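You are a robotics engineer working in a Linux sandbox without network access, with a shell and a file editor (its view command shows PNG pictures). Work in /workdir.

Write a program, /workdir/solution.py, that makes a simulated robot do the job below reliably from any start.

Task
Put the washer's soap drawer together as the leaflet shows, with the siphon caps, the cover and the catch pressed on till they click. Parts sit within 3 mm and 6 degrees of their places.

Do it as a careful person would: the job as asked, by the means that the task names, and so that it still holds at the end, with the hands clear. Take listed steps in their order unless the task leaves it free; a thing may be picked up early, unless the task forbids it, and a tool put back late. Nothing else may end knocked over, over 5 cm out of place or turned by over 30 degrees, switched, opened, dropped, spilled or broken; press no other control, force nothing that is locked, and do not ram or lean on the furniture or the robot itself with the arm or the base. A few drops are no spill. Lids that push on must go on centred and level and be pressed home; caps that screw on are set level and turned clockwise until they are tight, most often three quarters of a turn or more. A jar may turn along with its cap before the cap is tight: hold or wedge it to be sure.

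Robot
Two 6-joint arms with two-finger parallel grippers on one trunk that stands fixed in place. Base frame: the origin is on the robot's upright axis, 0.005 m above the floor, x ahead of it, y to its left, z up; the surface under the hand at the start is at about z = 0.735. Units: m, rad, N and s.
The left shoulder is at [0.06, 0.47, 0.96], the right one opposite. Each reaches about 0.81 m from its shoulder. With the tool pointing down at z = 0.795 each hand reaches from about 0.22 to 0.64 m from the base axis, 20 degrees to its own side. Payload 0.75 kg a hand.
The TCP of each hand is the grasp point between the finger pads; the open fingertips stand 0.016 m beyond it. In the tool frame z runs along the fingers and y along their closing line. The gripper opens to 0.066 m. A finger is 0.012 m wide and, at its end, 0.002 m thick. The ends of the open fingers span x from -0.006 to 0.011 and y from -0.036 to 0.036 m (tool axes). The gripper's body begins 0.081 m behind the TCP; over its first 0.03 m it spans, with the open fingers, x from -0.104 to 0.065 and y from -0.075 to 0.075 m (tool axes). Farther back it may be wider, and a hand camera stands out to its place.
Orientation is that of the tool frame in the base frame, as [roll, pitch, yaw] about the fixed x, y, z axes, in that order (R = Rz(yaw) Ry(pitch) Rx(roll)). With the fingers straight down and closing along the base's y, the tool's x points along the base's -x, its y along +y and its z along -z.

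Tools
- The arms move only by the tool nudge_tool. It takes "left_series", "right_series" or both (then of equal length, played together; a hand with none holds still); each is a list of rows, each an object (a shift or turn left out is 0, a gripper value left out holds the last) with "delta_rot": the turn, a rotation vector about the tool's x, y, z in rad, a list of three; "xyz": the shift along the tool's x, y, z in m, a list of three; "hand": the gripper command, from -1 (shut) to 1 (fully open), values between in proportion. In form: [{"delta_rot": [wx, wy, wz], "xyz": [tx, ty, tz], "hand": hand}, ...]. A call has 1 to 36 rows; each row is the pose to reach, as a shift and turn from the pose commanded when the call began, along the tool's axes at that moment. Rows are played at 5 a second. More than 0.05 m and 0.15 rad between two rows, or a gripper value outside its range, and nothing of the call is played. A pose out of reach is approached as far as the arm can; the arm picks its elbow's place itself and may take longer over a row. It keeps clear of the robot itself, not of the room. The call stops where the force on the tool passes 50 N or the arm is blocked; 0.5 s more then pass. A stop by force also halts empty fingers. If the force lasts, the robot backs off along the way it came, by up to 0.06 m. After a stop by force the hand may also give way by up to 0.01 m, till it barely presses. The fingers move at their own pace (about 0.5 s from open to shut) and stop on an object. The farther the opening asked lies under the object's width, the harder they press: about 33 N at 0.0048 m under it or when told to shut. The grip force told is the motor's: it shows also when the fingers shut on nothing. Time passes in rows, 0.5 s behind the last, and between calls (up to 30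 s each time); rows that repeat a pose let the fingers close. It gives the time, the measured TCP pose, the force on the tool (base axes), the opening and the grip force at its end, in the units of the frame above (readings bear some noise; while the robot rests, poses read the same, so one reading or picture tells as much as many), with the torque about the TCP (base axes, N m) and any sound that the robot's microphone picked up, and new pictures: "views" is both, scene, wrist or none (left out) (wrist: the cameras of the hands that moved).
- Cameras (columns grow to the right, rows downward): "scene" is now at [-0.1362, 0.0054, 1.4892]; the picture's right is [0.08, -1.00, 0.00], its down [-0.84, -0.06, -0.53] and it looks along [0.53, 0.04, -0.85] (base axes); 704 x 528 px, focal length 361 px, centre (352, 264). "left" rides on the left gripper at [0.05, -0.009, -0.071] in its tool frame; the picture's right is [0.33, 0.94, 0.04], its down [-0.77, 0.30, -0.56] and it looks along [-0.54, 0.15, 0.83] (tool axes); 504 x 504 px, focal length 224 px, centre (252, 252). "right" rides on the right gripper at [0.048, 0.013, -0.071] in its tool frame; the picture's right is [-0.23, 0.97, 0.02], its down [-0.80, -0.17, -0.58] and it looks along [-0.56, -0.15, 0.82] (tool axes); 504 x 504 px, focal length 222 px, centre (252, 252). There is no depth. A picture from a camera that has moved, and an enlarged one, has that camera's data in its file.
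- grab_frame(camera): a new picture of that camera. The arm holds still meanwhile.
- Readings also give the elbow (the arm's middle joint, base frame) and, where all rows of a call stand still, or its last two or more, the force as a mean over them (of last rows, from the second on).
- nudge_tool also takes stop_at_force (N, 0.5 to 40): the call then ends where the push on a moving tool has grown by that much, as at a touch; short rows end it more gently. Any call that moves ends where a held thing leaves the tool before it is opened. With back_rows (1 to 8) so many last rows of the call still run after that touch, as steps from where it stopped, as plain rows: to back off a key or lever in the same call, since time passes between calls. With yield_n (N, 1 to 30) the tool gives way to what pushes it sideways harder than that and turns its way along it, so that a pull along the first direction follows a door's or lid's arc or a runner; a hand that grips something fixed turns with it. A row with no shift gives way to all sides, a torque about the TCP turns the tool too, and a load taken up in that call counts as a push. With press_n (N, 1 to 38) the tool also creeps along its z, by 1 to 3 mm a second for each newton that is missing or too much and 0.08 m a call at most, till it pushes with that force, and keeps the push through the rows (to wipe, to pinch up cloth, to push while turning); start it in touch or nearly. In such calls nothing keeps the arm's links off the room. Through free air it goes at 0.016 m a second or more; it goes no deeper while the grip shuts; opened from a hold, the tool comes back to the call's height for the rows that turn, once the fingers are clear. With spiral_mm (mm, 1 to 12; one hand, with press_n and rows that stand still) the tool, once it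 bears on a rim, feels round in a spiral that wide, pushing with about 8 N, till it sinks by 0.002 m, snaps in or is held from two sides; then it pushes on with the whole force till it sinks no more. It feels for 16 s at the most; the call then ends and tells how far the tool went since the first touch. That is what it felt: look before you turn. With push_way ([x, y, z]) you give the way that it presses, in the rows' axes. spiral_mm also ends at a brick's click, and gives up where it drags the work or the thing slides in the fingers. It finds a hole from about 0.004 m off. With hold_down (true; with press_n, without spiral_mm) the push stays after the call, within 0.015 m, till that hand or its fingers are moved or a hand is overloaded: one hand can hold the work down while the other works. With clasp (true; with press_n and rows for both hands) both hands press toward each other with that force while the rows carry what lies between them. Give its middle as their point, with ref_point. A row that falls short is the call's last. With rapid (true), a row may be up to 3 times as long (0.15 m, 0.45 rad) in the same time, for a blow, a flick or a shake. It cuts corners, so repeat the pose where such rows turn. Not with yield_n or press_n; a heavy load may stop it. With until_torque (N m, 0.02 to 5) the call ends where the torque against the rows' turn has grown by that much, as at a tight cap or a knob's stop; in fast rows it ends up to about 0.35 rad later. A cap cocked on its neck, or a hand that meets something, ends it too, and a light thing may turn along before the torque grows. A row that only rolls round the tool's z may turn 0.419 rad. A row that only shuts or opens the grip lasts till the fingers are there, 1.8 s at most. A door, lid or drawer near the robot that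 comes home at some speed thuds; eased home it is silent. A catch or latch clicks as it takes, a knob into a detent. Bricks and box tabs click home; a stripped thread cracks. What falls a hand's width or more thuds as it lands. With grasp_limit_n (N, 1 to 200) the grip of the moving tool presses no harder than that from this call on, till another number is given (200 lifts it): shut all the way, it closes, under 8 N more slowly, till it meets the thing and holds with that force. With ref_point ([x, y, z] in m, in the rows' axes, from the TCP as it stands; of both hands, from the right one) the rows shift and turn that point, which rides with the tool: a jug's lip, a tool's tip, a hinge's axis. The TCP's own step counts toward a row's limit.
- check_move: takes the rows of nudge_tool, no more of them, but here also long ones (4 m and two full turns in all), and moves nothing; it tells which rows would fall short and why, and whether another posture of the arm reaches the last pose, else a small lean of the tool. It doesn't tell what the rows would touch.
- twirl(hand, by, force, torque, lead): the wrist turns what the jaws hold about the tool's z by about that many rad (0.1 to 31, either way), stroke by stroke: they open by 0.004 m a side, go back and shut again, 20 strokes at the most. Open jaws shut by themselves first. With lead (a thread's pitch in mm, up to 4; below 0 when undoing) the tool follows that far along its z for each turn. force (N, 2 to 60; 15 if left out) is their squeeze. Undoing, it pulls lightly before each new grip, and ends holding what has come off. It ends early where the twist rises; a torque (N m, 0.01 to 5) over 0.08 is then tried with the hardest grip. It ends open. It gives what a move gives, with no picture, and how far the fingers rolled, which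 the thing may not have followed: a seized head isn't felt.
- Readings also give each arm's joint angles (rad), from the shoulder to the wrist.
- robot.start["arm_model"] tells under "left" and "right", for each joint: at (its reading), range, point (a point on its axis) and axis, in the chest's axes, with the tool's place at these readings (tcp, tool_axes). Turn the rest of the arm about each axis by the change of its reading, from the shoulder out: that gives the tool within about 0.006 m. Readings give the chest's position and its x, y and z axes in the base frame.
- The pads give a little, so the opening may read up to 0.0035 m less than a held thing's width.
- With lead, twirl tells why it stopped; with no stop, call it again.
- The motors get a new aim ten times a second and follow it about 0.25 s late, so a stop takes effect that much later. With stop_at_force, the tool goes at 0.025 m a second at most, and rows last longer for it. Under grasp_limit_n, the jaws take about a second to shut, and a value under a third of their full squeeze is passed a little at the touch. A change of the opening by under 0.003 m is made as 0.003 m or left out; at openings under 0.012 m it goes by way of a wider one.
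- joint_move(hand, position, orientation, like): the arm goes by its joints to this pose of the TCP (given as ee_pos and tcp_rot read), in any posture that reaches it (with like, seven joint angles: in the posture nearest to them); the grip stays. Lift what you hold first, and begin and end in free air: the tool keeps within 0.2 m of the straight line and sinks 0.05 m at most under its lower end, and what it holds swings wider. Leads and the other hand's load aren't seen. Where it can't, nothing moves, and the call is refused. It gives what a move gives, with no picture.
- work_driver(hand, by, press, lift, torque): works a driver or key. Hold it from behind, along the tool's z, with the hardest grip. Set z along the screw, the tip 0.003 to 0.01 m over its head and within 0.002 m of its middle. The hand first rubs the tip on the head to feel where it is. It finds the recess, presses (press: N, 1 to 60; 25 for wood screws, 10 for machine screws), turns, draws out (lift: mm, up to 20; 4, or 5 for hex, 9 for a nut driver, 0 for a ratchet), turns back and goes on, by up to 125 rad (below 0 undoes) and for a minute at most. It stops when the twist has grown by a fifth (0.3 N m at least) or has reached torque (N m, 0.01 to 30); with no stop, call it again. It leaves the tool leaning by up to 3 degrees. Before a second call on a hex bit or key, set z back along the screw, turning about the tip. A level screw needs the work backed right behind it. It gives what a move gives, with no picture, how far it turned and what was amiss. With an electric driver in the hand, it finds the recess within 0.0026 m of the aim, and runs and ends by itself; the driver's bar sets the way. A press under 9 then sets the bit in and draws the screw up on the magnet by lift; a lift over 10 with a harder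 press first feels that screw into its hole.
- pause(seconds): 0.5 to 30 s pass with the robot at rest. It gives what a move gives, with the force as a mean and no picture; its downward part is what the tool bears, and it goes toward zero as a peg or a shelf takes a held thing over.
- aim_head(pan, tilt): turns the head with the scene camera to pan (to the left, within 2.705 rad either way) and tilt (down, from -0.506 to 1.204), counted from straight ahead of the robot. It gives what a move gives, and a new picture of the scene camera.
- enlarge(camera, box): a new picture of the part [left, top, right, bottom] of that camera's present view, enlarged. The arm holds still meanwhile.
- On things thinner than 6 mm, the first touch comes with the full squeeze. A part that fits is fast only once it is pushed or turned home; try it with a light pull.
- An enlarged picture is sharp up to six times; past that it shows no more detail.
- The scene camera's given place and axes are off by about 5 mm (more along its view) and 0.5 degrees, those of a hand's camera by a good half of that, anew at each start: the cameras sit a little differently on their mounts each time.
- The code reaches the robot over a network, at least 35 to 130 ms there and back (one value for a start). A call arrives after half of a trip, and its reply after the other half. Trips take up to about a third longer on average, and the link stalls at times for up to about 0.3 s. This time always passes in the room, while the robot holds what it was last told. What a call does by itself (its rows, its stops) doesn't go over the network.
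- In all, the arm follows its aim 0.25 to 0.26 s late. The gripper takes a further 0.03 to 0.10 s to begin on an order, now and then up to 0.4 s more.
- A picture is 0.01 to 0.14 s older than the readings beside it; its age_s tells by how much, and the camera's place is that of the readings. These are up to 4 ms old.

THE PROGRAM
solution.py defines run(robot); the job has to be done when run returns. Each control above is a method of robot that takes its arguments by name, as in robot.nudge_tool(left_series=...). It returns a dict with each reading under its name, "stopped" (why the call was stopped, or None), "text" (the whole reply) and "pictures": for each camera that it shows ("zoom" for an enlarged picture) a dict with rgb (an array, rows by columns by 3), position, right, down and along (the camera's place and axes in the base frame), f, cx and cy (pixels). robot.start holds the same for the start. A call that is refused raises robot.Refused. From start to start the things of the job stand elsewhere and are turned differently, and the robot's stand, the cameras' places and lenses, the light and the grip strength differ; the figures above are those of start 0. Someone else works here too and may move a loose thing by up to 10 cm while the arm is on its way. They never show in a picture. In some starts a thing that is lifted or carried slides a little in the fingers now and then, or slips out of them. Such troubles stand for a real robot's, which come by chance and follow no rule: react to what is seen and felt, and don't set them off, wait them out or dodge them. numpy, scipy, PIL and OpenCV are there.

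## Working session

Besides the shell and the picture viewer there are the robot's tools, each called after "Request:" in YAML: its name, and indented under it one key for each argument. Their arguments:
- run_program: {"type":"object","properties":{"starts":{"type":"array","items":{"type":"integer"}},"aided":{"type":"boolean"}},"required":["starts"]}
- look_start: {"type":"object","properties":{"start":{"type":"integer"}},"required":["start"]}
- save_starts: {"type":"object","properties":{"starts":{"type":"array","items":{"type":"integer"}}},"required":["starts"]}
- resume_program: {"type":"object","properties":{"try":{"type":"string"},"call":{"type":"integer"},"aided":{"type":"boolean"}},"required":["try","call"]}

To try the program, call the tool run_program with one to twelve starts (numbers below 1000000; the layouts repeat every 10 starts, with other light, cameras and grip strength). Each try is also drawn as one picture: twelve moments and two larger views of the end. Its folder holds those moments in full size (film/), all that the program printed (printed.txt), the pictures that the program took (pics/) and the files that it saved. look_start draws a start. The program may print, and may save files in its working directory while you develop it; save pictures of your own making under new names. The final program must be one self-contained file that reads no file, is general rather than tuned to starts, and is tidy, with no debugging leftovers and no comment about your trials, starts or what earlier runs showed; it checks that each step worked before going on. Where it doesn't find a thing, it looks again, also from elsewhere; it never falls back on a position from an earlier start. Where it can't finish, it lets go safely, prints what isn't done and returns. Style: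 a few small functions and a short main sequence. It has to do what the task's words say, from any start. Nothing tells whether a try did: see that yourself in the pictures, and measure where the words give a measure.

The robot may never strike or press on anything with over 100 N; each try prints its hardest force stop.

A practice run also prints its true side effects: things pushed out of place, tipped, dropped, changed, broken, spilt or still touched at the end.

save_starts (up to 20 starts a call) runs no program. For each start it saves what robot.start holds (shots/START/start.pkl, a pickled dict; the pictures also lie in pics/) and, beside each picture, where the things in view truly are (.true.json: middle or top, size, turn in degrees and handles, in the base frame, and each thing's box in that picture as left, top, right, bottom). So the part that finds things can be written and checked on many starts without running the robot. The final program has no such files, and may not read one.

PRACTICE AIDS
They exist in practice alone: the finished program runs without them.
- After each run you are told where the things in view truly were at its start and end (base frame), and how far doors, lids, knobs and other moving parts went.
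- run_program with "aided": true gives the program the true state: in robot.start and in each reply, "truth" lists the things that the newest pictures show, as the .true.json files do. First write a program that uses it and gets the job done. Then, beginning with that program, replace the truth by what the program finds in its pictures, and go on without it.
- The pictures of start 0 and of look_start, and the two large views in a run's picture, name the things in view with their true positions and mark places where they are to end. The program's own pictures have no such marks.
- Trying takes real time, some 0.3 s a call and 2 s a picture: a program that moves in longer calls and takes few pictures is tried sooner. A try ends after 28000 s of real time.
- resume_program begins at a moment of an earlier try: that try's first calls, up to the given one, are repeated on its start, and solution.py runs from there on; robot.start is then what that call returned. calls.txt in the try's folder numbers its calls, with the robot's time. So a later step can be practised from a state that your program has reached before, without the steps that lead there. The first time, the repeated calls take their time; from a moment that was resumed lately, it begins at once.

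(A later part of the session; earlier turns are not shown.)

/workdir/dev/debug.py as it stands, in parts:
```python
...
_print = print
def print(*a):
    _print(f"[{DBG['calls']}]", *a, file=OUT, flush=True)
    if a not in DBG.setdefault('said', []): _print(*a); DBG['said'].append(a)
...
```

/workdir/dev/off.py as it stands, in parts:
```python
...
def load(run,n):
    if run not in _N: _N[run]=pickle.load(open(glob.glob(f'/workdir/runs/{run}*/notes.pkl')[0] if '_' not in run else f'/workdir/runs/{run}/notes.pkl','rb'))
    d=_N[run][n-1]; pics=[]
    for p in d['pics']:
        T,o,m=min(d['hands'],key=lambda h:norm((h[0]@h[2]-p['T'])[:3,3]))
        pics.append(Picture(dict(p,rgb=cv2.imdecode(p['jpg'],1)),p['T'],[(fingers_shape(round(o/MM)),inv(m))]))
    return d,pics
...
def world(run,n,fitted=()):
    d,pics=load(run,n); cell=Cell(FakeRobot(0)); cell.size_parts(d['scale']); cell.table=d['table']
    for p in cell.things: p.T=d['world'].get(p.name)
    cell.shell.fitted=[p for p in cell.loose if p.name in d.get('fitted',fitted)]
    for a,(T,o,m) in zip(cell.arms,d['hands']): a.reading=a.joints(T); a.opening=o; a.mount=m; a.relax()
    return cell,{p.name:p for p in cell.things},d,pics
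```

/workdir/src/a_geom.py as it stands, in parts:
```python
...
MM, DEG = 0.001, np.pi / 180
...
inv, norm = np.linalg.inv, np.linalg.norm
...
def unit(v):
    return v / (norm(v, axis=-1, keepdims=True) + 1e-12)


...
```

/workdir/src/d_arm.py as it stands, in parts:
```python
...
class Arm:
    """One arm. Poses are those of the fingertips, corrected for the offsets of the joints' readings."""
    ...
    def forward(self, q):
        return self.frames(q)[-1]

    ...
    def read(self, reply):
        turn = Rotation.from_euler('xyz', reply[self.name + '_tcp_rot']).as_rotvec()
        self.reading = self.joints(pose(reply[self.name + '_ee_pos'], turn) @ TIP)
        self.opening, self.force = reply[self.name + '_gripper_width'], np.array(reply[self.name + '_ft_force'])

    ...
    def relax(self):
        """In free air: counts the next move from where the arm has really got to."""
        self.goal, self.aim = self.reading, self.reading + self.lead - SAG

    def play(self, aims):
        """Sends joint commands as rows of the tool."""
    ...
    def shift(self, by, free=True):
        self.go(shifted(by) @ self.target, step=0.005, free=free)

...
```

```bash
cd /workdir && cat src/i_seat.py src/j_main.py dev/debug.py dev/main.py dev/mk.sh dev/lg.sh dev/show.py dev/off.py dev/ed.py
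```

```text
# ---------------------------------------------------------------- seating the parts

PECKS = np.array([(0, 0, 0), (0, 0, 0), (0, 1, 0), (0, -1, 0), (1, 0, 0), (-1, 0, 0)]) * MM


def sight(cell, arm, part):
    """Measures the shell and the part from one place, so that the arm's errors cancel."""
    shell = cell.shell
    pics = [arm.close_up(landmarks(part, arm.T @ arm.hold if arm.load else shell.T @ part.seat), 0.02),
            arm.close_up(landmarks(shell), 0.01)]
    fit = measure(cell, shell, [shell.T], pics, (5, 4, 1.5, 3))
    if fit.score < 0.4:
        shell.forget()
        raise Setback('the shell is not where it was')
    shell.T = fit.T
    if arm.load:
        regard_load(cell, arm, pics[0])
    else:
        fit = measure(cell, part, [shell.T @ part.seat], pics[:1], (1, 5, 2, 2))
        part.T = fit.T if fit.score > 0.3 else None
    note('sight', part, None, None, *(state(cell, arm, part) if part.T is not None else []))


def misplacement(cell, part, T):
    """How far a pose of the part is from its seat: the shift in the shell's axes, and the angle."""
    T = inv(cell.shell.T @ part.seat) @ T
    tilt = np.arccos(min(T[2, 2], 1))
    return T[:3, 3], tilt if len(part.twins) > 2 else norm(turn_of(T @ part.twins), axis=1).min()


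def steer(cell, arm, offset, free=True):
    """Shifts the load toward an offset from its seat; returns how far it stays above that."""
    arm.shift(apply(cell.shell.T @ arm.load.seat, offset) - (arm.target @ arm.hold)[:3, 3], free)
    note('steer', None, None, None, offset / MM, *state(cell, arm, arm.load)[:2])
    return misplacement(cell, arm.load, arm.T @ arm.hold)[0][2] - offset[2]


def insert(cell, arm, goal):
    """Pecks at the opening, a little to one side after another, till the load slides in; then lets go."""
    def hovering(gap):
        return cell.shell.T @ shifted(Z * (part.entry + gap)) @ part.seat @ twin @ inv(arm.hold)

    part = arm.load
    twin = min(part.twins, key=lambda turn: norm(turn_of(inv(goal) @ cell.shell.T @ turn)))
    travel(cell, arm, hovering(0.03), 0.03)
    for aside in PECKS:
        sight(cell, arm, part)
        arm.go(hovering(0.015))
        sight(cell, arm, part)
        arm.snapped = False
        for gap in (0.008, 0.003):
            steer(cell, arm, aside + Z * (part.entry + gap))
        for level in np.linspace(part.entry - 0.006, -0.003, 2 + int(part.entry / 0.009)):
            if steer(cell, arm, aside + Z * level, free=False) > 0.005:
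                break
        sight(cell, arm, part)
        if arm.snapped or misplacement(cell, part, part.T)[0][2] < part.entry - part.travel:
            cell.shell.fitted.append(part)
            release(arm)
            part.snapped = arm.snapped
            return
        steer(cell, arm, Z * (part.entry + 0.03))
    raise Setback(f'the {part.name} does not go in')


def hover_over(cell, part):
    """Brings the hand that is best placed upright over a part on the shell, and looks at the part."""
    top = apply(cell.shell.T @ part.seat, part.top)
    tools = chains([shifted(top)], spins(12), turned(Y, np.array([180, 170]) * DEG), spins(24))
    costs = np.concatenate([np.maximum(arm.strain(tools), arm.strain(shifted(Z * 0.04) @ tools)) + 60 * (1 + tools[:, 2, 2])
                            + 0.2 * abs(arm.joints(tools) - arm.q).sum(axis=1) for arm in cell.arms])
    best, _ = cheapest(costs, lambda index: hand_crowding(tools[index % len(tools)], 0, cell.bodies(part)))
    if best is None:
        raise Setback(f'no hand gets on top of the {part.name}')
    arm = cell.arms[best // len(tools)]
    park(cell, cell.other(arm))
    arm.set_opening(0.04)
    travel(cell, arm, shifted(Z * 0.04) @ tools[best % len(tools)], 0.05)
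    return arm


def press(cell, arm, part):
    """Pushes on the part's top with shut fingers, harder and harder, till it snaps."""
    top = apply(part.T, part.top)
    arm.set_opening(0)
    arm.snapped = False
    for gap in (0.015, 0.006, 0):
        arm.shift(top + Z * gap - arm.T[:3, 3], free=gap > 0)
    touching = arm.aim
    way = -Z + 0.8 * (cell.shell.middle - top) * [1, 1, 0]  # a little inward, so that the shell cannot tip
    for force in range(6, 49 if part.clicks else 15, 4):
        arm.play([touching + arm.lean(way * force)] * 2)
        note('press', None, None, None, force, (arm.T[:3, 3] - top) / MM, arm.force)
        if arm.snapped or norm(arm.force) > (25 if part.snapped else 39):
            break
    arm.play(np.linspace(arm.aim, touching, 4))
    part.snapped |= arm.snapped
    arm.shift(Z * 0.035)
    arm.set_opening(0.04)


def finish(cell, part):
    """Presses a part home where it needs that, and checks that it sits in its place."""
    def in_place():
        sight(cell, arm, part)
        shift, angle = misplacement(cell, part, part.T) if part.T is not None else (np.ones(3), 1)
        if norm(shift[:2]) > 0.005 or angle > 12 * DEG:
            raise Setback(f'the {part.name} is not on its seat')
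        return norm(shift) < 0.0025 and angle < 5 * DEG

    arm = hover_over(cell, part)
    if not in_place() or part.clicks:
        press(cell, arm, part)
        if not in_place() or part.clicks and not part.snapped:
            raise Setback(f'the {part.name} has not gone home')
    part.done = True


# ---------------------------------------------------------------- the job

def prepare(cell):
    """Calibrates the arms and finds the things on the table."""
    calibrate(cell)
    find_leaflet(cell)
    search(cell, [thing for thing in cell.things if thing is not cell.leaflet])
    return True


def advance(cell, part):
    """Takes the next step toward having the part in its place; tells whether it is there."""
    needed = [cell.shell] if part in cell.shell.fitted else [cell.shell, part]
    search(cell, needed)
    for thing in needed:
        if thing.T is None:
            raise Setback(f'the {thing.name} is not to be seen')
    if part in cell.shell.fitted:
        finish(cell, part)
    else:
        move = station_move(cell) or seating_move(cell, part)
        take(cell, move)
        (insert if move.final and move.part is part else put_down)(cell, move.arm, move.place)
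    return part.done


def withdraw(cell):
    recover(cell)
    for arm in cell.arms:
        park(cell, arm)
    return True


def persist(cell, tries, step, *arguments):
    """Repeats a step till it tells that it is through, recovering from setbacks in between."""
    shaken = False
    for _ in range(tries):
        try:
            if shaken:
                recover(cell)
            shaken = False
            if step(cell, *arguments):
                return True
        except Setback as setback:
            print(f'Setback: {setback}.')
            shaken = True
    return False


def run(robot):
    cell = Cell(robot)
    if persist(cell, 3, prepare):
        all(persist(cell, 14, advance, part) for part in cell.loose)
    persist(cell, 3, withdraw)
    left = [part.name for part in cell.loose if not part.done]
    print(f"Not done: {', '.join(left)}." if left else 'The soap drawer is assembled.')

# ---- development only
import time, pickle, traceback, os
np.set_printoptions(precision=2, suppress=True, linewidth=220)
OUT = open('out.txt', 'w'); DBG = dict(n=0, calls=0, truth={}, t0=time.time(), cell=None, clock=0)
_print = print
def print(*a):
    _print(f"[{DBG['calls']}]", *a, file=OUT, flush=True)
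    if a not in DBG.setdefault('said', []): _print(*a); DBG['said'].append(a)
def log(*a): _print(f"[{DBG['calls']}]", *[f'{x:.3g}' if isinstance(x, (float, np.floating)) else x for x in a], file=OUT, flush=True)
NAMES = {'shell': 'soap drawer shell', 'cover': 'softener cover', 'gate': 'liquid gate', 'comb': 'powder comb', 'front': 'drawer front', 'catch': 'drawer catch', 'board': 'slotted board', 'rear cap': 'siphon cap', 'front cap': 'siphon cap', 'leaflet': 'leaflet'}
def truth_err(part, T):
    ts = DBG['truth'].get(NAMES.get(part.name))
    if not ts: return ''
    m = apply(T, part.shape.middle); t = min(ts, key=lambda t: norm(m - t['centre']))
    return f"err{((m - t['centre']) / MM).round().astype(int)} yaw {np.arctan2(T[1,0],T[0,0])/DEG:.0f}/{t['yaw']:.0f} tilt {np.arccos(np.clip(T[2,2],-1,1))/DEG:.0f}/{t['tilt']}"
def note(what, part, pic, fit, *more):
    if fit is None: return log(what, part.name if part else '', *more)
    DBG['n'] += 1; os.makedirs('n', exist_ok=True); ims = []
    for m in fit.matches:
        im = m.pic.rgb.copy(); J, off, w = m.pull(fit.T, np.zeros(3), 1)
        for u, o, ww in zip(m.pic.project(apply(fit.T, m.points)), off, w):
            cv2.circle(im, tuple((u * 16).astype(int).tolist()), 12, (0, 220, 0) if ww > .25 and abs(o) < 1.2 else (255, 0, 0), -1, cv2.LINE_AA, 4)
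        cv2.putText(im, f"{DBG['n']} {what} {part.name if part else ''} {fit.score:.2f}", (4, 20), 0, .7, (255, 0, 255), 2); ims.append(im[..., ::-1])
    DBG.setdefault('notes', []).append(dict(what=what, part=part and part.name, T=fit.T, score=fit.score, jpg=[cv2.imencode('.jpg', i)[1] for i in ims], hands=[(a.T, a.opening, a.mount) for a in DBG['cell'].arms], world={p.name: p.T for p in DBG['cell'].standing()}, fitted=[p.name for p in DBG['cell'].shell.fitted], scale=DBG['cell'].shell.shape.high[0] / .083, table=DBG['cell'].table,
        pics=[dict(jpg=cv2.imencode('.jpg', m.pic.rgb, [1, 97, cv2.IMWRITE_JPEG_SAMPLING_FACTOR, cv2.IMWRITE_JPEG_SAMPLING_FACTOR_444])[1], f=m.pic.f, cx=m.pic.centre[0] + .5, cy=m.pic.centre[1] + .5, T=m.pic.T) for m in fit.matches]))
    log(f"#{DBG['n']}", what, part.name if part else '', f'{fit.score:.2f}/{fit.count}', truth_err(part, fit.T) if part else '', *more)
def state(cell, arm, part):
    D = inv(cell.shell.T @ part.seat) @ (arm.T @ arm.hold if arm.load else part.T); D = D @ min(part.twins, key=lambda W: norm(turn_of(D @ W)))
    out = [np.r_[D[:3, 3] / MM, (turn_of(D) if len(part.twins) < 5 else swing(Z, D[:3, 2])) / DEG].round(1), arm.force]
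    if DBG['truth'].get(NAMES[part.name]):
        s = DBG['truth']['soap drawer shell'][0]; t = min(DBG['truth'][NAMES[part.name]], key=lambda t: norm(np.array(t['centre']) - apply(cell.shell.T @ part.seat, part.shape.middle)))
        out += ['TRUE', ((turned(Z, -s['yaw'] * DEG)[:3, :3] @ (np.array(t['centre']) - s['centre']) - apply(part.seat, part.shape.middle) + Z * cell.shell.shape.high[2] * 30 / 62) / MM).round(1)]
    return out
class Spy:
    def __init__(s, robot): s.robot, s.start, s.Refused = robot, robot.start, robot.Refused; s.keep(robot.start)
    def keep(s, r):
        DBG['clock'] = r.get('clock', DBG['clock']); DBG['last'] = {**DBG.get('last', {}), **{k: v for k, v in r.items() if k != 'pictures'}}
        t = r.get('truth') or []
        if isinstance(t, dict): t = t.get('things', [])
        for n in {x['name'] for x in t}: DBG['truth'][n] = [x for x in t if x['name'] == n]
        odd = [l for l in r['text'].split('\n') if l and not l.startswith(('left', 'right', 'chest', 'clock', 'head', 'stops so')) and 'picture' not in l and l != 'taken' and 'times; it' not in l]
        if odd or r.get('stopped'): log('TOLD', odd, r.get('stopped'))
    def __getattr__(s, name):
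        def call(**k):
            DBG['calls'] += 1; r = getattr(s.robot, name)(**k); s.keep(r); return r
        return call
_Cell = Cell
class Cell(_Cell):
    def __init__(s, robot): super().__init__(robot); DBG['cell'] = s
_follow = Arm.follow
def follow(s, path, free=True):
    l0, q0, g0 = s.lead, s.reading, s.goal; told = _follow(s, path, False)
    DBG.setdefault('moves', []).append((s.name, free, len(path), l0, s.lead, q0, g0, s.goal, s.reading))
    if free: s.relax()
    return told
Arm.follow = follow
def guarded(fn):
    def run(robot):
        try: fn(Spy(robot))
        except Exception: log(traceback.format_exc()); _print('CRASH', traceback.format_exc()[-300:])
        finally:
            pickle.dump(DBG.get('notes', []), open('notes.pkl', 'wb')); pickle.dump(DBG.get('moves', []), open('moves.pkl', 'wb')); log('end', f"real {time.time() - DBG['t0']:.0f} cpu {time.process_time():.0f} clock {DBG['clock']}")
    return run
run = guarded(run)
cd /workdir; cat src/*.py dev/debug.py ${1:-dev/main.py} > solution.py; python3 -c "import ast;ast.parse(open('solution.py').read())" && echo built
# lg.sh RUN from-pattern [to-pattern]
sed -n "/$2/,/${3:-zzzzzz}/p" /workdir/runs/$1/out.txt | grep -v "measure shell\|N'. None" | sed -e 's/ yaw [-0-9/]* tilt [0-9/]*//' -e 's/  */ /g' | cut -c1-${W:-140}
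import sys,pickle,cv2,numpy as np
# show.py RUN cols size n n n ...   (RUN:n also allowed)
run,c,sz=sys.argv[1],int(sys.argv[2]),int(sys.argv[3]);ims=[];C={}
for a in sys.argv[4:]:
    r,n=a.split(':') if ':' in a else (run,a)
    if r not in C:C[r]=pickle.load(open(f'/workdir/runs/{r}/notes.pkl','rb'))
    lo,hi=(n.split('-')+[n])[:2]
    for k in range(int(lo),int(hi)+1): ims+=[cv2.resize(cv2.imdecode(j,1),(sz,sz),interpolation=cv2.INTER_AREA) for j in C[r][k-1]['jpg']]
ims+=[ims[0]*0]*(-len(ims)%c)
cv2.imwrite('/tmp/s.png',np.vstack([np.hstack(ims[i:i+c]) for i in range(0,len(ims),c)]))
# offline helpers: exec(open('dev/off.py').read())
import glob,pickle,sys
exec(''.join(open(f).read() for f in sorted(glob.glob('/workdir/src/*.py'))))
np.set_printoptions(precision=2, suppress=True, linewidth=200)
def note(*a): pass
_N={}
def load(run,n):
    if run not in _N: _N[run]=pickle.load(open(glob.glob(f'/workdir/runs/{run}*/notes.pkl')[0] if '_' not in run else f'/workdir/runs/{run}/notes.pkl','rb'))
    d=_N[run][n-1]; pics=[]
    for p in d['pics']:
        T,o,m=min(d['hands'],key=lambda h:norm((h[0]@h[2]-p['T'])[:3,3]))
        pics.append(Picture(dict(p,rgb=cv2.imdecode(p['jpg'],1)),p['T'],[(fingers_shape(round(o/MM)),inv(m))]))
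    return d,pics
def parts(s): return {p.name:p for p in [shell_part(s),board_part(s),leaflet_part(),*loose_parts(s)]}
def draw(fit,txt='',z=1):
    ims=[]
    for m in fit.matches:
        im=cv2.resize(m.pic.rgb,None,fx=z,fy=z,interpolation=cv2.INTER_CUBIC); J,off,w=m.pull(fit.T,np.zeros(3),1)
        for u,o,ww in zip(m.pic.project(apply(fit.T,m.points)),off,w):
            cv2.circle(im,tuple((((u+.5)*z-.5)*16).astype(int).tolist()),14,(0,220,0) if ww>.25 and abs(o)<1.2 else (255,0,0),-1,cv2.LINE_AA,4)
        cv2.putText(im,f'{txt} {fit.score:.2f}',(4,20),0,.7,(255,0,255),2); ims.append(im)
    return ims
def mont(ims,c,sz=None):
    ims=[cv2.resize(i,(sz,sz),interpolation=cv2.INTER_AREA) if sz else i for i in ims]; ims+=[ims[0]*0]*(-len(ims)%c)
    cv2.imwrite('/tmp/s.png',np.vstack([np.hstack(ims[i:i+c]) for i in range(0,len(ims),c)])[...,::-1])
class FakeRobot:
    def __init__(s,n): s.start=pickle.load(open(f'/workdir/shots/{n}/start.pkl','rb'))
def world(run,n,fitted=()):
    d,pics=load(run,n); cell=Cell(FakeRobot(0)); cell.size_parts(d['scale']); cell.table=d['table']
    for p in cell.things: p.T=d['world'].get(p.name)
    cell.shell.fitted=[p for p in cell.loose if p.name in d.get('fitted',fitted)]
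    for a,(T,o,m) in zip(cell.arms,d['hands']): a.reading=a.joints(T); a.opening=o; a.mount=m; a.relax()
    return cell,{p.name:p for p in cell.things},d,pics
def sub(f,a,b,n=1):
    f='/workdir/'+(f if '/' in f else 'src/'+f+'.py');s=open(f).read()
    assert s.count(a)>=1 and (n!=1 or s.count(a)==1),(f,s.count(a),a[:60]);open(f,'w').write(s.replace(a,b))
def cut(f,a,b,new):
    f='/workdir/'+(f if '/' in f else 'src/'+f+'.py');s=open(f).read();i=s.index(a);j=s.index(b,i+1) if b else len(s);open(f,'w').write(s[:i]+new+s[j:])
```

```bash
cd /workdir && ls runs/022_start1 runs/022_start1/film | head -40; grep -n "" runs/022_start1/out.txt | awk -F'[][]' '$2>=60 && $2<=100' | cut -c1-260; sed -n 76,92p runs/022_start1/calls.txt | cut -c1-250
```

```text
runs/022_start1:
calls.txt
film
film.png
moves.pkl
n
notes.pkl
out.txt
pics
printed.txt
solution.py

runs/022_start1/film:
00_0s.png
01_43s.png
02_89s.png
03_143s.png
04_209s.png
05_304s.png
06_384s.png
07_529s.png
08_729s.png
09_909s.png
10_1066s.png
11_1202s.png
26:[62] #25 identify catch 0.79/161 err[-3  3  4] yaw -49/-49 tilt 91/90 0.975
27:[66] #26 identify gate 0.63/246 err[ 3  7 -3] yaw 91/91 tilt 5/0 0.956
28:[67] #27 identify gate 0.63/227 err[ 3  7 -3] yaw -88/91 tilt 5/0 0.956
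29:[69] #28 identify rear cap 0.85/115 err[-1  2  2] yaw 20/-66 tilt 84/85 0.989
30:[70] #29 identify front cap 0.81/116 err[1 1 1] yaw 106/46 tilt 84/85 0.914
31:[70] station  110 [(4.4, [0.35, -0.08], 151)]
32:[70] plan shell right 4.94 4 [(6, 0, 0.5, 0, [0.48, -0.08]), (6, 0, 4.5, 0, [0.35, -0.08])]
33:[73] #30 measure shell 0.84/556 err[-1  1  2] yaw 92/92 tilt 0/0 moved [ 0.77 -0.13  0.52] [-0.39 -0.03  0.12]
34:[75] #31 measure shell 0.84/470 err[-1  1  2] yaw 92/92 tilt 0/0 moved [0.03 0.04 0.1 ] [ 0.13 -0.01 -0.11]
35:[79] at grasp shell [-0.36  0.13 -3.18]
36:[80] closed shell 2.9 12.1
37:[82] #32 measure shell 0.65/362 err[0 1 5] yaw 92/93 tilt 1/1 moved [-0.28  0.28 -0.29] [ 0.54 -0.16  0.24]
38:[83] TOLD ['stops so far: 1', 'stopped in row 7 (right hand): the arm was blocked; the commanded pose is now the measured one'] stopped in row 7 (right hand): the arm was blocked; the commanded pose is now the measured one
39:[83] Setback: the right arm stopped: stopped in row 7 (right hand): the arm was blocked; the commanded pose is now the measured one.
40:[84] TOLD ['stops so far: 1'] None
41:[85] TOLD ['stops so far: 2, the hardest at 50 N', 'stopped in row 10 (right hand): the force on the tool passed its limit at 50 N (the readings are from after the stop); the commanded pose is now the measured one'] stopped in row 10 (right hand): the force
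42:[85] Setback: the right arm stopped: stopped in row 10 (right hand): the force on the tool passed its limit at 50 N (the readings are from after the stop); the commanded pose is now the measured one.
43:[86] TOLD ['stops so far: 2, the hardest at 50 N'] None
44:[87] TOLD ['stops so far: 3, the hardest at 50 N', 'stopped in row 11 (right hand): the force on the tool passed its limit at 50 N (the readings are from after the stop); the commanded pose is now the measured one'] stopped in row 11 (right hand): the force
45:[87] Setback: the right arm stopped: stopped in row 11 (right hand): the force on the tool passed its limit at 50 N (the readings are from after the stop); the commanded pose is now the measured one.
46:[88] TOLD ['stops so far: 3, the hardest at 50 N'] None
47:[89] TOLD ['stops so far: 3, the hardest at 50 N'] None
48:[90] #33 measure shell 0.51/370 err[-1 -1  0] yaw 91/90 tilt 6/7 moved [ 1.52 -1.36 -0.98] [ 0.77 -5.62  1.08]
49:[91] TOLD ['stops so far: 3, the hardest at 50 N'] None
50:[92] TOLD ['stops so far: 3, the hardest at 50 N'] None
51:[93] TOLD ['stops so far: 3, the hardest at 50 N'] None
52:[93] down  [1.68 2.02 0.96]
53:[94] TOLD ['stops so far: 3, the hardest at 50 N'] None
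54:[95] TOLD ['stops so far: 3, the hardest at 50 N'] None
55:[96] TOLD ['stops so far: 3, the hardest at 50 N'] None
56:[96] station  5 [(4.0, [0.35, -0.08], 149)]
57:[96] plan shell right 4.23 4 [(6, 0, 0.1, 1, [0.33, -0.03]), (6, 0, 4.1, 0, [0.35, -0.08])]
58:[97] TOLD ['stops so far: 3, the hardest at 50 N'] None
59:[98] TOLD ['stops so far: 3, the hardest at 50 N'] None
60:[99] #34 measure shell 0.88/601 err[-1 -1  1] yaw 89/89 tilt 1/0 moved [-0.72 -0.43 -2.99] [-1.67  0.52 -1.1 ]
61:[100] TOLD ['stops so far: 3, the hardest at 50 N'] None
76 169.6 s nudge_tool
77 170.8 s nudge_tool
78 172.4 s nudge_tool
79 173.4 s nudge_tool
80 175.0 s nudge_tool
81 177.0 s nudge_tool
82 177.1 s enlarge
83 179.1 s nudge_tool
84 180.9 s nudge_tool
85 183.6 s nudge_tool
86 185.3 s nudge_tool
87 188.1 s nudge_tool
88 189.9 s nudge_tool
89 193.4 s nudge_tool
90 193.5 s enlarge
91 195.8 s nudge_tool
92 197.1 s nudge_tool
```

```bash
cd /workdir && python3 - <<'E'
import pickle,numpy as np
np.set_printoptions(precision=2,suppress=True,linewidth=200)
exec(open('dev/off.py').read())
M=pickle.load(open('runs/022_start1/moves.pkl','rb'))
cell,P,d,pics=world('022_start1',32)
a=cell.arms[0]
for i,m in enumerate(M):
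    T=a.forward(m[-1])
    if 26<i<42: print(i,m[0],m[1],m[2],'goal',m[-2],'read',m[-1],T[:3,3])
print({k:(v[:3,3].round(3).tolist(),int(np.arctan2(v[1,0],v[0,0])/DEG)) for k,v in d['world'].items()})
E
python3 dev/show.py 022_start1 3 420 31 32 33
```

```text
27 right True 4 goal [ 0.78  1.13  0.75 -0.02  1.26  0.81] read [ 0.78  1.13  0.77 -0.02  1.24  0.81] [ 0.46 -0.08  0.78]
28 right True 1 goal [ 0.78  1.14  0.75 -0.02  1.25  0.8 ] read [ 0.78  1.14  0.74 -0.02  1.26  0.8 ] [ 0.46 -0.08  0.78]
29 right True 6 goal [ 0.78  1.1   0.72 -0.02  1.31  0.8 ] read [ 0.78  1.13  0.74 -0.02  1.3   0.8 ] [ 0.46 -0.08  0.79]
30 right True 5 goal [ 0.78  1.11  0.63 -0.02  1.5   0.8 ] read [ 0.78  1.13  0.64 -0.02  1.5   0.8 ] [ 0.45 -0.09  0.82]
31 right True 5 goal [ 0.78  1.13  0.49 -0.02  1.71  0.81] read [ 0.78  1.14  0.47 -0.02  1.73  0.8 ] [ 0.44 -0.1   0.87]
32 right True 5 goal [ 0.92  1.07  0.78 -0.03  1.49  0.98] read [ 0.91  1.09  0.76 -0.02  1.5   0.97] [ 0.38 -0.07  0.81]
33 right True 13 goal [ 1.05  0.93  1.07 -0.02  1.15  1.11] read [ 1.05  0.92  1.08 -0.03  1.15  1.11] [ 0.32 -0.03  0.81]
34 right True 5 goal [1.02 1.   0.98 0.06 1.24 1.07] read [1.02 0.99 0.98 0.06 1.24 1.07] [ 0.32 -0.02  0.8 ]
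35 right True 3 goal [1.02 1.   1.   0.06 1.21 1.07] read [1.02 1.   1.   0.06 1.21 1.07] [ 0.32 -0.02  0.79]
36 right False 2 goal [1.02 1.01 1.02 0.06 1.18 1.06] read [1.02 1.01 1.01 0.06 1.19 1.07] [ 0.32 -0.02  0.78]
37 right True 7 goal [1.01 0.96 0.97 0.06 1.27 1.07] read [1.01 0.96 0.96 0.06 1.28 1.07] [ 0.32 -0.02  0.82]
38 right True 10 goal [ 1.05  0.85  1.07 -0.02  1.2   1.11] read [ 1.05  0.85  1.08 -0.02  1.19  1.1 ] [ 0.32 -0.03  0.84]
39 right True 4 goal [ 1.05  0.93  1.06 -0.03  1.16  1.13] read [ 1.05  0.93  1.06 -0.03  1.16  1.13] [ 0.32 -0.02  0.81]
40 right True 2 goal [ 1.05  0.94  1.07 -0.03  1.14  1.13] read [ 1.05  0.95  1.06 -0.03  1.15  1.13] [ 0.32 -0.02  0.8 ]
41 right True 3 goal [ 1.05  0.96  1.07 -0.03  1.11  1.13] read [ 1.05  0.96  1.07 -0.03  1.11  1.13] [ 0.32 -0.02  0.78]
{'leaflet': ([0.692, -0.055, 0.735], -4), 'board': ([0.459, -0.338, 0.735], -89), 'front': ([0.572, 0.321, 0.735], 89), 'cover': ([0.473, 0.121, 0.735], 69), 'comb': ([0.468, -0.255, 0.745], -94), 'gate': ([0.447, -0.222, 0.742], -88), 'rear cap': ([0.519, -0.465, 0.745], 18), 'front cap': ([0.659, -0.306, 0.744], 105), 'catch': ([0.586, -0.246, 0.745], -48)}
```

View /tmp/s.png

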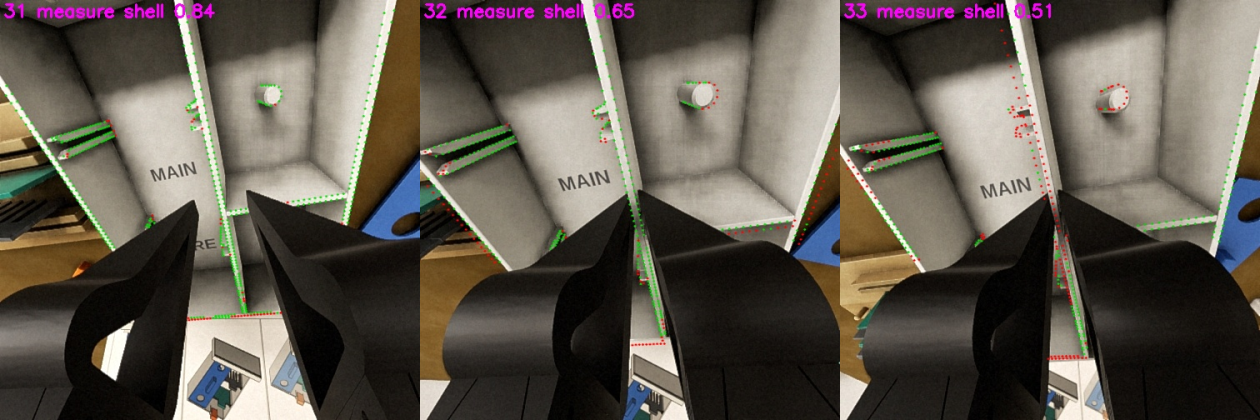

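```bash
cd /workdir && cat > dev/exp4.py <<'E'
def run(robot):
    def show(r): _print(np.round(r['right_joint angles'],3), np.round(r['right_ee_pos'],3), r['right_ft_force'], r['stopped'])
    show(robot.start)
    show(robot.pause(seconds=1))
    for k in range(5):
        r = robot.nudge_tool(right_series=[{'xyz':[0,0,-0.005*i]} for i in (1,2,2,2)], views='scene' if k in (0,4) else 'none'); show(r)
        if r['stopped']: break
    show(robot.pause(seconds=2))
    _print(r['text'])
E
sh dev/mk.sh dev/exp4.py
```

```text
built
```

Request:
resume_program:
  try: "022_start1"
  call: 80

```text
start 1: the program ran to its end; ended at 186 s after 7 calls; force stops 0; side effects: sd tray is still touched; picture: runs/023_start1/film.png
truly, at the start (base frame, m): soap drawer shell middle [0.475, -0.082, 0.766], turned 92.0 degrees; liquid gate middle [0.443, -0.232, 0.782], turned 91.0 degrees; powder comb middle [0.47, -0.258, 0.782], turned 85.0 degrees; drawer front middle [0.577, 0.315, 0.777], turned 89.0 degrees; siphon cap middle [0.497, -0.474, 0.745], turned -66.0 degrees; siphon cap middle [0.665, -0.33, 0.745], turned 46.0 degrees; softener cover middle [0.474, 0.117, 0.747], turned -111.0 degrees; drawer catch middle [0.578, -0.259, 0.741], turned -49.0 degrees; slotted board middle [0.46, -0.296, 0.747], turned -90.0 degrees
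truly, at the end (base frame, m): soap drawer shell middle [0.465, -0.091, 0.779], turned 93.0 degrees; liquid gate middle [0.443, -0.232, 0.782], turned 91.0 degrees; powder comb middle [0.47, -0.258, 0.782], turned 85.0 degrees; drawer front middle [0.577, 0.315, 0.777], turned 89.0 degrees; siphon cap middle [0.497, -0.474, 0.745], turned -66.0 degrees; siphon cap middle [0.665, -0.33, 0.745], turned 46.0 degrees; softener cover middle [0.474, 0.117, 0.747], turned -111.0 degrees; slotted board middle [0.46, -0.296, 0.747], turned -90.0 degrees; leaflet middle [0.793, -0.064, 0.874], turned -96.0 degrees
[ 0.78  0.94  0.    0.94 -0.02  1.26  0.8 ] [ 0.47 -0.08  0.8 ] [-6.2, -6.9, 0.8] None
[ 0.78  0.94  0.    0.94 -0.02  1.26  0.8 ] [ 0.47 -0.08  0.8 ] [-6.4, -5.9, 1.7] None
[ 0.78  0.94  0.    0.94 -0.02  1.28  0.8 ] [ 0.46 -0.08  0.8 ] [-3.9, -2.8, -3.6] None
[ 0.78  0.94  0.    0.93 -0.02  1.3   0.8 ] [ 0.46 -0.08  0.8 ] [-3.1, -4.3, -6.4] None
[ 0.78  0.94  0.    0.92 -0.02  1.32  0.8 ] [ 0.46 -0.08  0.8 ] [1.0, 0.2, -8.7] None
[ 0.78  0.94  0.    0.92 -0.02  1.34  0.8 ] [ 0.46 -0.09  0.8 ] [2.9, 2.8, -11.0] None
[ 0.78  0.94  0.    0.9  -0.02  1.37  0.8 ] [ 0.46 -0.09  0.81] [4.6, 5.2, -12.1] None
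[ 0.78  0.94  0.    0.9  -0.02  1.37  0.8 ] [ 0.46 -0.09  0.81] [5.3, 5.8, -12.0] None
clock: 183.6
left_ee_pos: [0.3653, 0.501, 1.0598]
left_tcp_rot: [-3.08, 0.012, -2.408]
left_ft_force: [5.6, 0.4, 2.2]
left_mean force: [5.77, 0.43, 1.61]
left_wrist_torque: [-0.04, -0.19, 0.0]
left_gripper_width: 0.0659
left_grasp_force: 0.1
left_joint angles: [-0.129, -0.202, 0.0, 1.796, 0.044, 1.504, 0.6]
left_elbow: [0.058, 0.4697, 1.2659]
right_ee_pos: [0.4572, -0.0856, 0.8099]
right_tcp_rot: [-3.079, -0.035, 3.126]
right_ft_force: [4.6, 5.2, -12.1]
right_mean force: [5.89, 5.59, -12.31]
right_wrist_torque: [0.12, -0.07, 0.03]
right_gripper_width: 0.0029
right_grasp_force: 33.1
right_joint angles: [0.777, 0.939, 0.0, 0.901, -0.019, 1.37, 0.796]
right_elbow: [0.2583, -0.2761, 1.0891]
right joints allow a turn about the tool's z of: [2.269, -3.84]
chest position: [0.0001, -0.0001, 0.9601]
chest axes: [[1.0, 0.0, -0.0001], [0.0, 1.0, 0.0], [0.0001, 0.0, 1.0]]
```

```bash
cd /workdir && cat > dev/exp4.py <<'E'
def run(robot):
    robot.start.setdefault('pictures', {})
    robot.start['pictures'] = {'right': robot.grab_frame(camera='right')['pictures']['right']}
    arm = Arm(robot, 'right', -1); arm.grip = -1
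    def show(t): 
        p = arm.T[:3,3]; r = p[:2]-arm.shoulder[:2]
        _print(t, f'r {norm(r):.3f} z {p[2]:.3f} lag', ((arm.reading-arm.aim)/DEG)[[1,2,4]].round(2), 'F', round(arm.force[:2]@unit(r),1), arm.force[2])
    arm.shift(Z*0.05)
    for k in range(6):
        for name, dq in (('up',-0.03),('up',-0.03),('dn',0.03),('dn',0.03)):
            try: arm.play([arm.aim + [0,dq,0,0,0,0]]*2)
            except Setback as e: _print(e)
            show(name)
        r = unit((arm.T[:3,3]-arm.shoulder)*[1,1,0]); arm.relax()
        arm.shift(r*0.015)
E
sh dev/mk.sh dev/exp4.py; python3 - <<'E'
import json,glob,numpy as np
for n in range(10):
    f=sorted(glob.glob(f'/workdir/shots/{n}/**/*scene*.true.json',recursive=True))[0]
    d=json.load(open(f)); d=d.get('things',d) if isinstance(d,dict) else d
    for t in d:
        if 'shell' in t['name']:
            c=np.array(t['centre']); print(n,c,t['yaw'],[round(float(np.hypot(c[0]-.06,c[1]-s*.47)),3) for s in (-1,1)])
E
```

```text
built
0 [0.507 0.119 0.765] 96.0 [0.739, 0.568]
1 [ 0.475 -0.082  0.766] 92.0 [0.568, 0.691]
2 [ 0.482 -0.026  0.774] 94.0 [0.613, 0.651]
3 [0.419 0.102 0.766] -81.0 [0.675, 0.514]
4 [0.421 0.024 0.778] 88.0 [0.612, 0.574]
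5 [ 0.5   -0.073  0.772] 68.0 [0.593, 0.699]
6 [ 0.486 -0.011  0.762] -1.0 [0.626, 0.643]
7 [ 0.549 -0.011  0.781] 69.0 [0.671, 0.686]
8 [0.548 0.033 0.771] 95.0 [0.701, 0.655]
9 [ 0.438 -0.07   0.774] 91.0 [0.55, 0.659]
```

Request:
resume_program:
  try: "022_start1"
  call: 89

```text
start 1: the program ran to its end; ended at 234 s after 32 calls; force stops 2, the hardest at 50 N; side effects: sd tray is still touched; picture: runs/024_start1/film.png
truly, at the start (base frame, m): soap drawer shell middle [0.475, -0.082, 0.766], turned 92.0 degrees; liquid gate middle [0.443, -0.232, 0.782], turned 91.0 degrees; powder comb middle [0.47, -0.258, 0.782], turned 85.0 degrees; drawer front middle [0.577, 0.315, 0.777], turned 89.0 degrees; siphon cap middle [0.497, -0.474, 0.745], turned -66.0 degrees; siphon cap middle [0.665, -0.33, 0.745], turned 46.0 degrees; softener cover middle [0.474, 0.117, 0.747], turned -111.0 degrees; drawer catch middle [0.578, -0.259, 0.741], turned -49.0 degrees; slotted board middle [0.46, -0.296, 0.747], turned -90.0 degrees
truly, at the end (base frame, m): soap drawer shell middle [0.372, 0.031, 0.839], turned 90.0 degrees; liquid gate middle [0.443, -0.232, 0.782], turned 91.0 degrees; powder comb middle [0.47, -0.258, 0.782], turned 85.0 degrees; drawer front middle [0.577, 0.315, 0.777], turned 89.0 degrees; siphon cap middle [0.497, -0.474, 0.745], turned -66.0 degrees; siphon cap middle [0.665, -0.33, 0.745], turned 46.0 degrees; slotted board middle [0.46, -0.296, 0.747], turned -90.0 degrees; leaflet middle [0.793, -0.064, 0.874], turned -96.0 degrees
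up r 0.516 z 0.879 lag [0.79 0.02 0.13] F 6.3 -7.9
up r 0.518 z 0.894 lag [0.78 0.04 0.12] F 9.4 -7.7
dn r 0.518 z 0.894 lag [-0.94  0.08  0.14] F -5.3 -6.1
dn r 0.515 z 0.880 lag [-1.11  0.05  0.31] F -9.2 -6.7
up r 0.531 z 0.872 lag [ 1.41 -0.99  0.79] F -2.5 -7.6
up r 0.531 z 0.879 lag [ 2.31 -0.94  0.86] F 8.8 -7.4
dn r 0.532 z 0.879 lag [ 0.6  -0.97  0.78] F 0.1 -5.9
dn r 0.530 z 0.868 lag [ 0.09 -1.04  0.8 ] F -4.6 -4.3
up r 0.545 z 0.868 lag [ 1.43 -0.36  0.34] F -2.3 -8.4
up r 0.547 z 0.880 lag [ 1.97 -0.5   0.29] F 14.5 -6.3
dn r 0.548 z 0.880 lag [ 0.26 -0.52  0.17] F -0.6 -4.8
dn r 0.546 z 0.872 lag [-0.65 -0.39  0.11] F -0.1 -3.0
up r 0.560 z 0.869 lag [ 1.33 -0.25  0.27] F 6.8 -6.8
up r 0.561 z 0.869 lag [ 3.12 -0.34 -0.02] F 17.7 -9.0
dn r 0.561 z 0.872 lag [ 1.27 -0.65  0.32] F -1.9 -8.0
dn r 0.561 z 0.868 lag [-0.15 -0.5  -0.01] F -1.5 -4.4
up r 0.574 z 0.866 lag [1.43 0.07 0.07] F 15.2 -6.9
up r 0.574 z 0.866 lag [ 3.01  0.25 -0.01] F 9.9 -10.3
dn r 0.574 z 0.866 lag [1.38 0.05 0.11] F 8.4 -6.1
dn r 0.575 z 0.866 lag [-0.02 -0.46  0.34] F -15.9 -6.1
up r 0.590 z 0.859 lag [ 1.07  2.09 -1.5 ] F 16.3 -7.1
up r 0.592 z 0.870 lag [ 2.81  0.02 -0.24] F 5.7 -10.2
dn r 0.590 z 0.861 lag [ 1.25  1.53 -1.06] F 12.5 -7.7
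dn r 0.590 z 0.859 lag [-0.44  1.72 -1.29] F -8.3 -6.2
```

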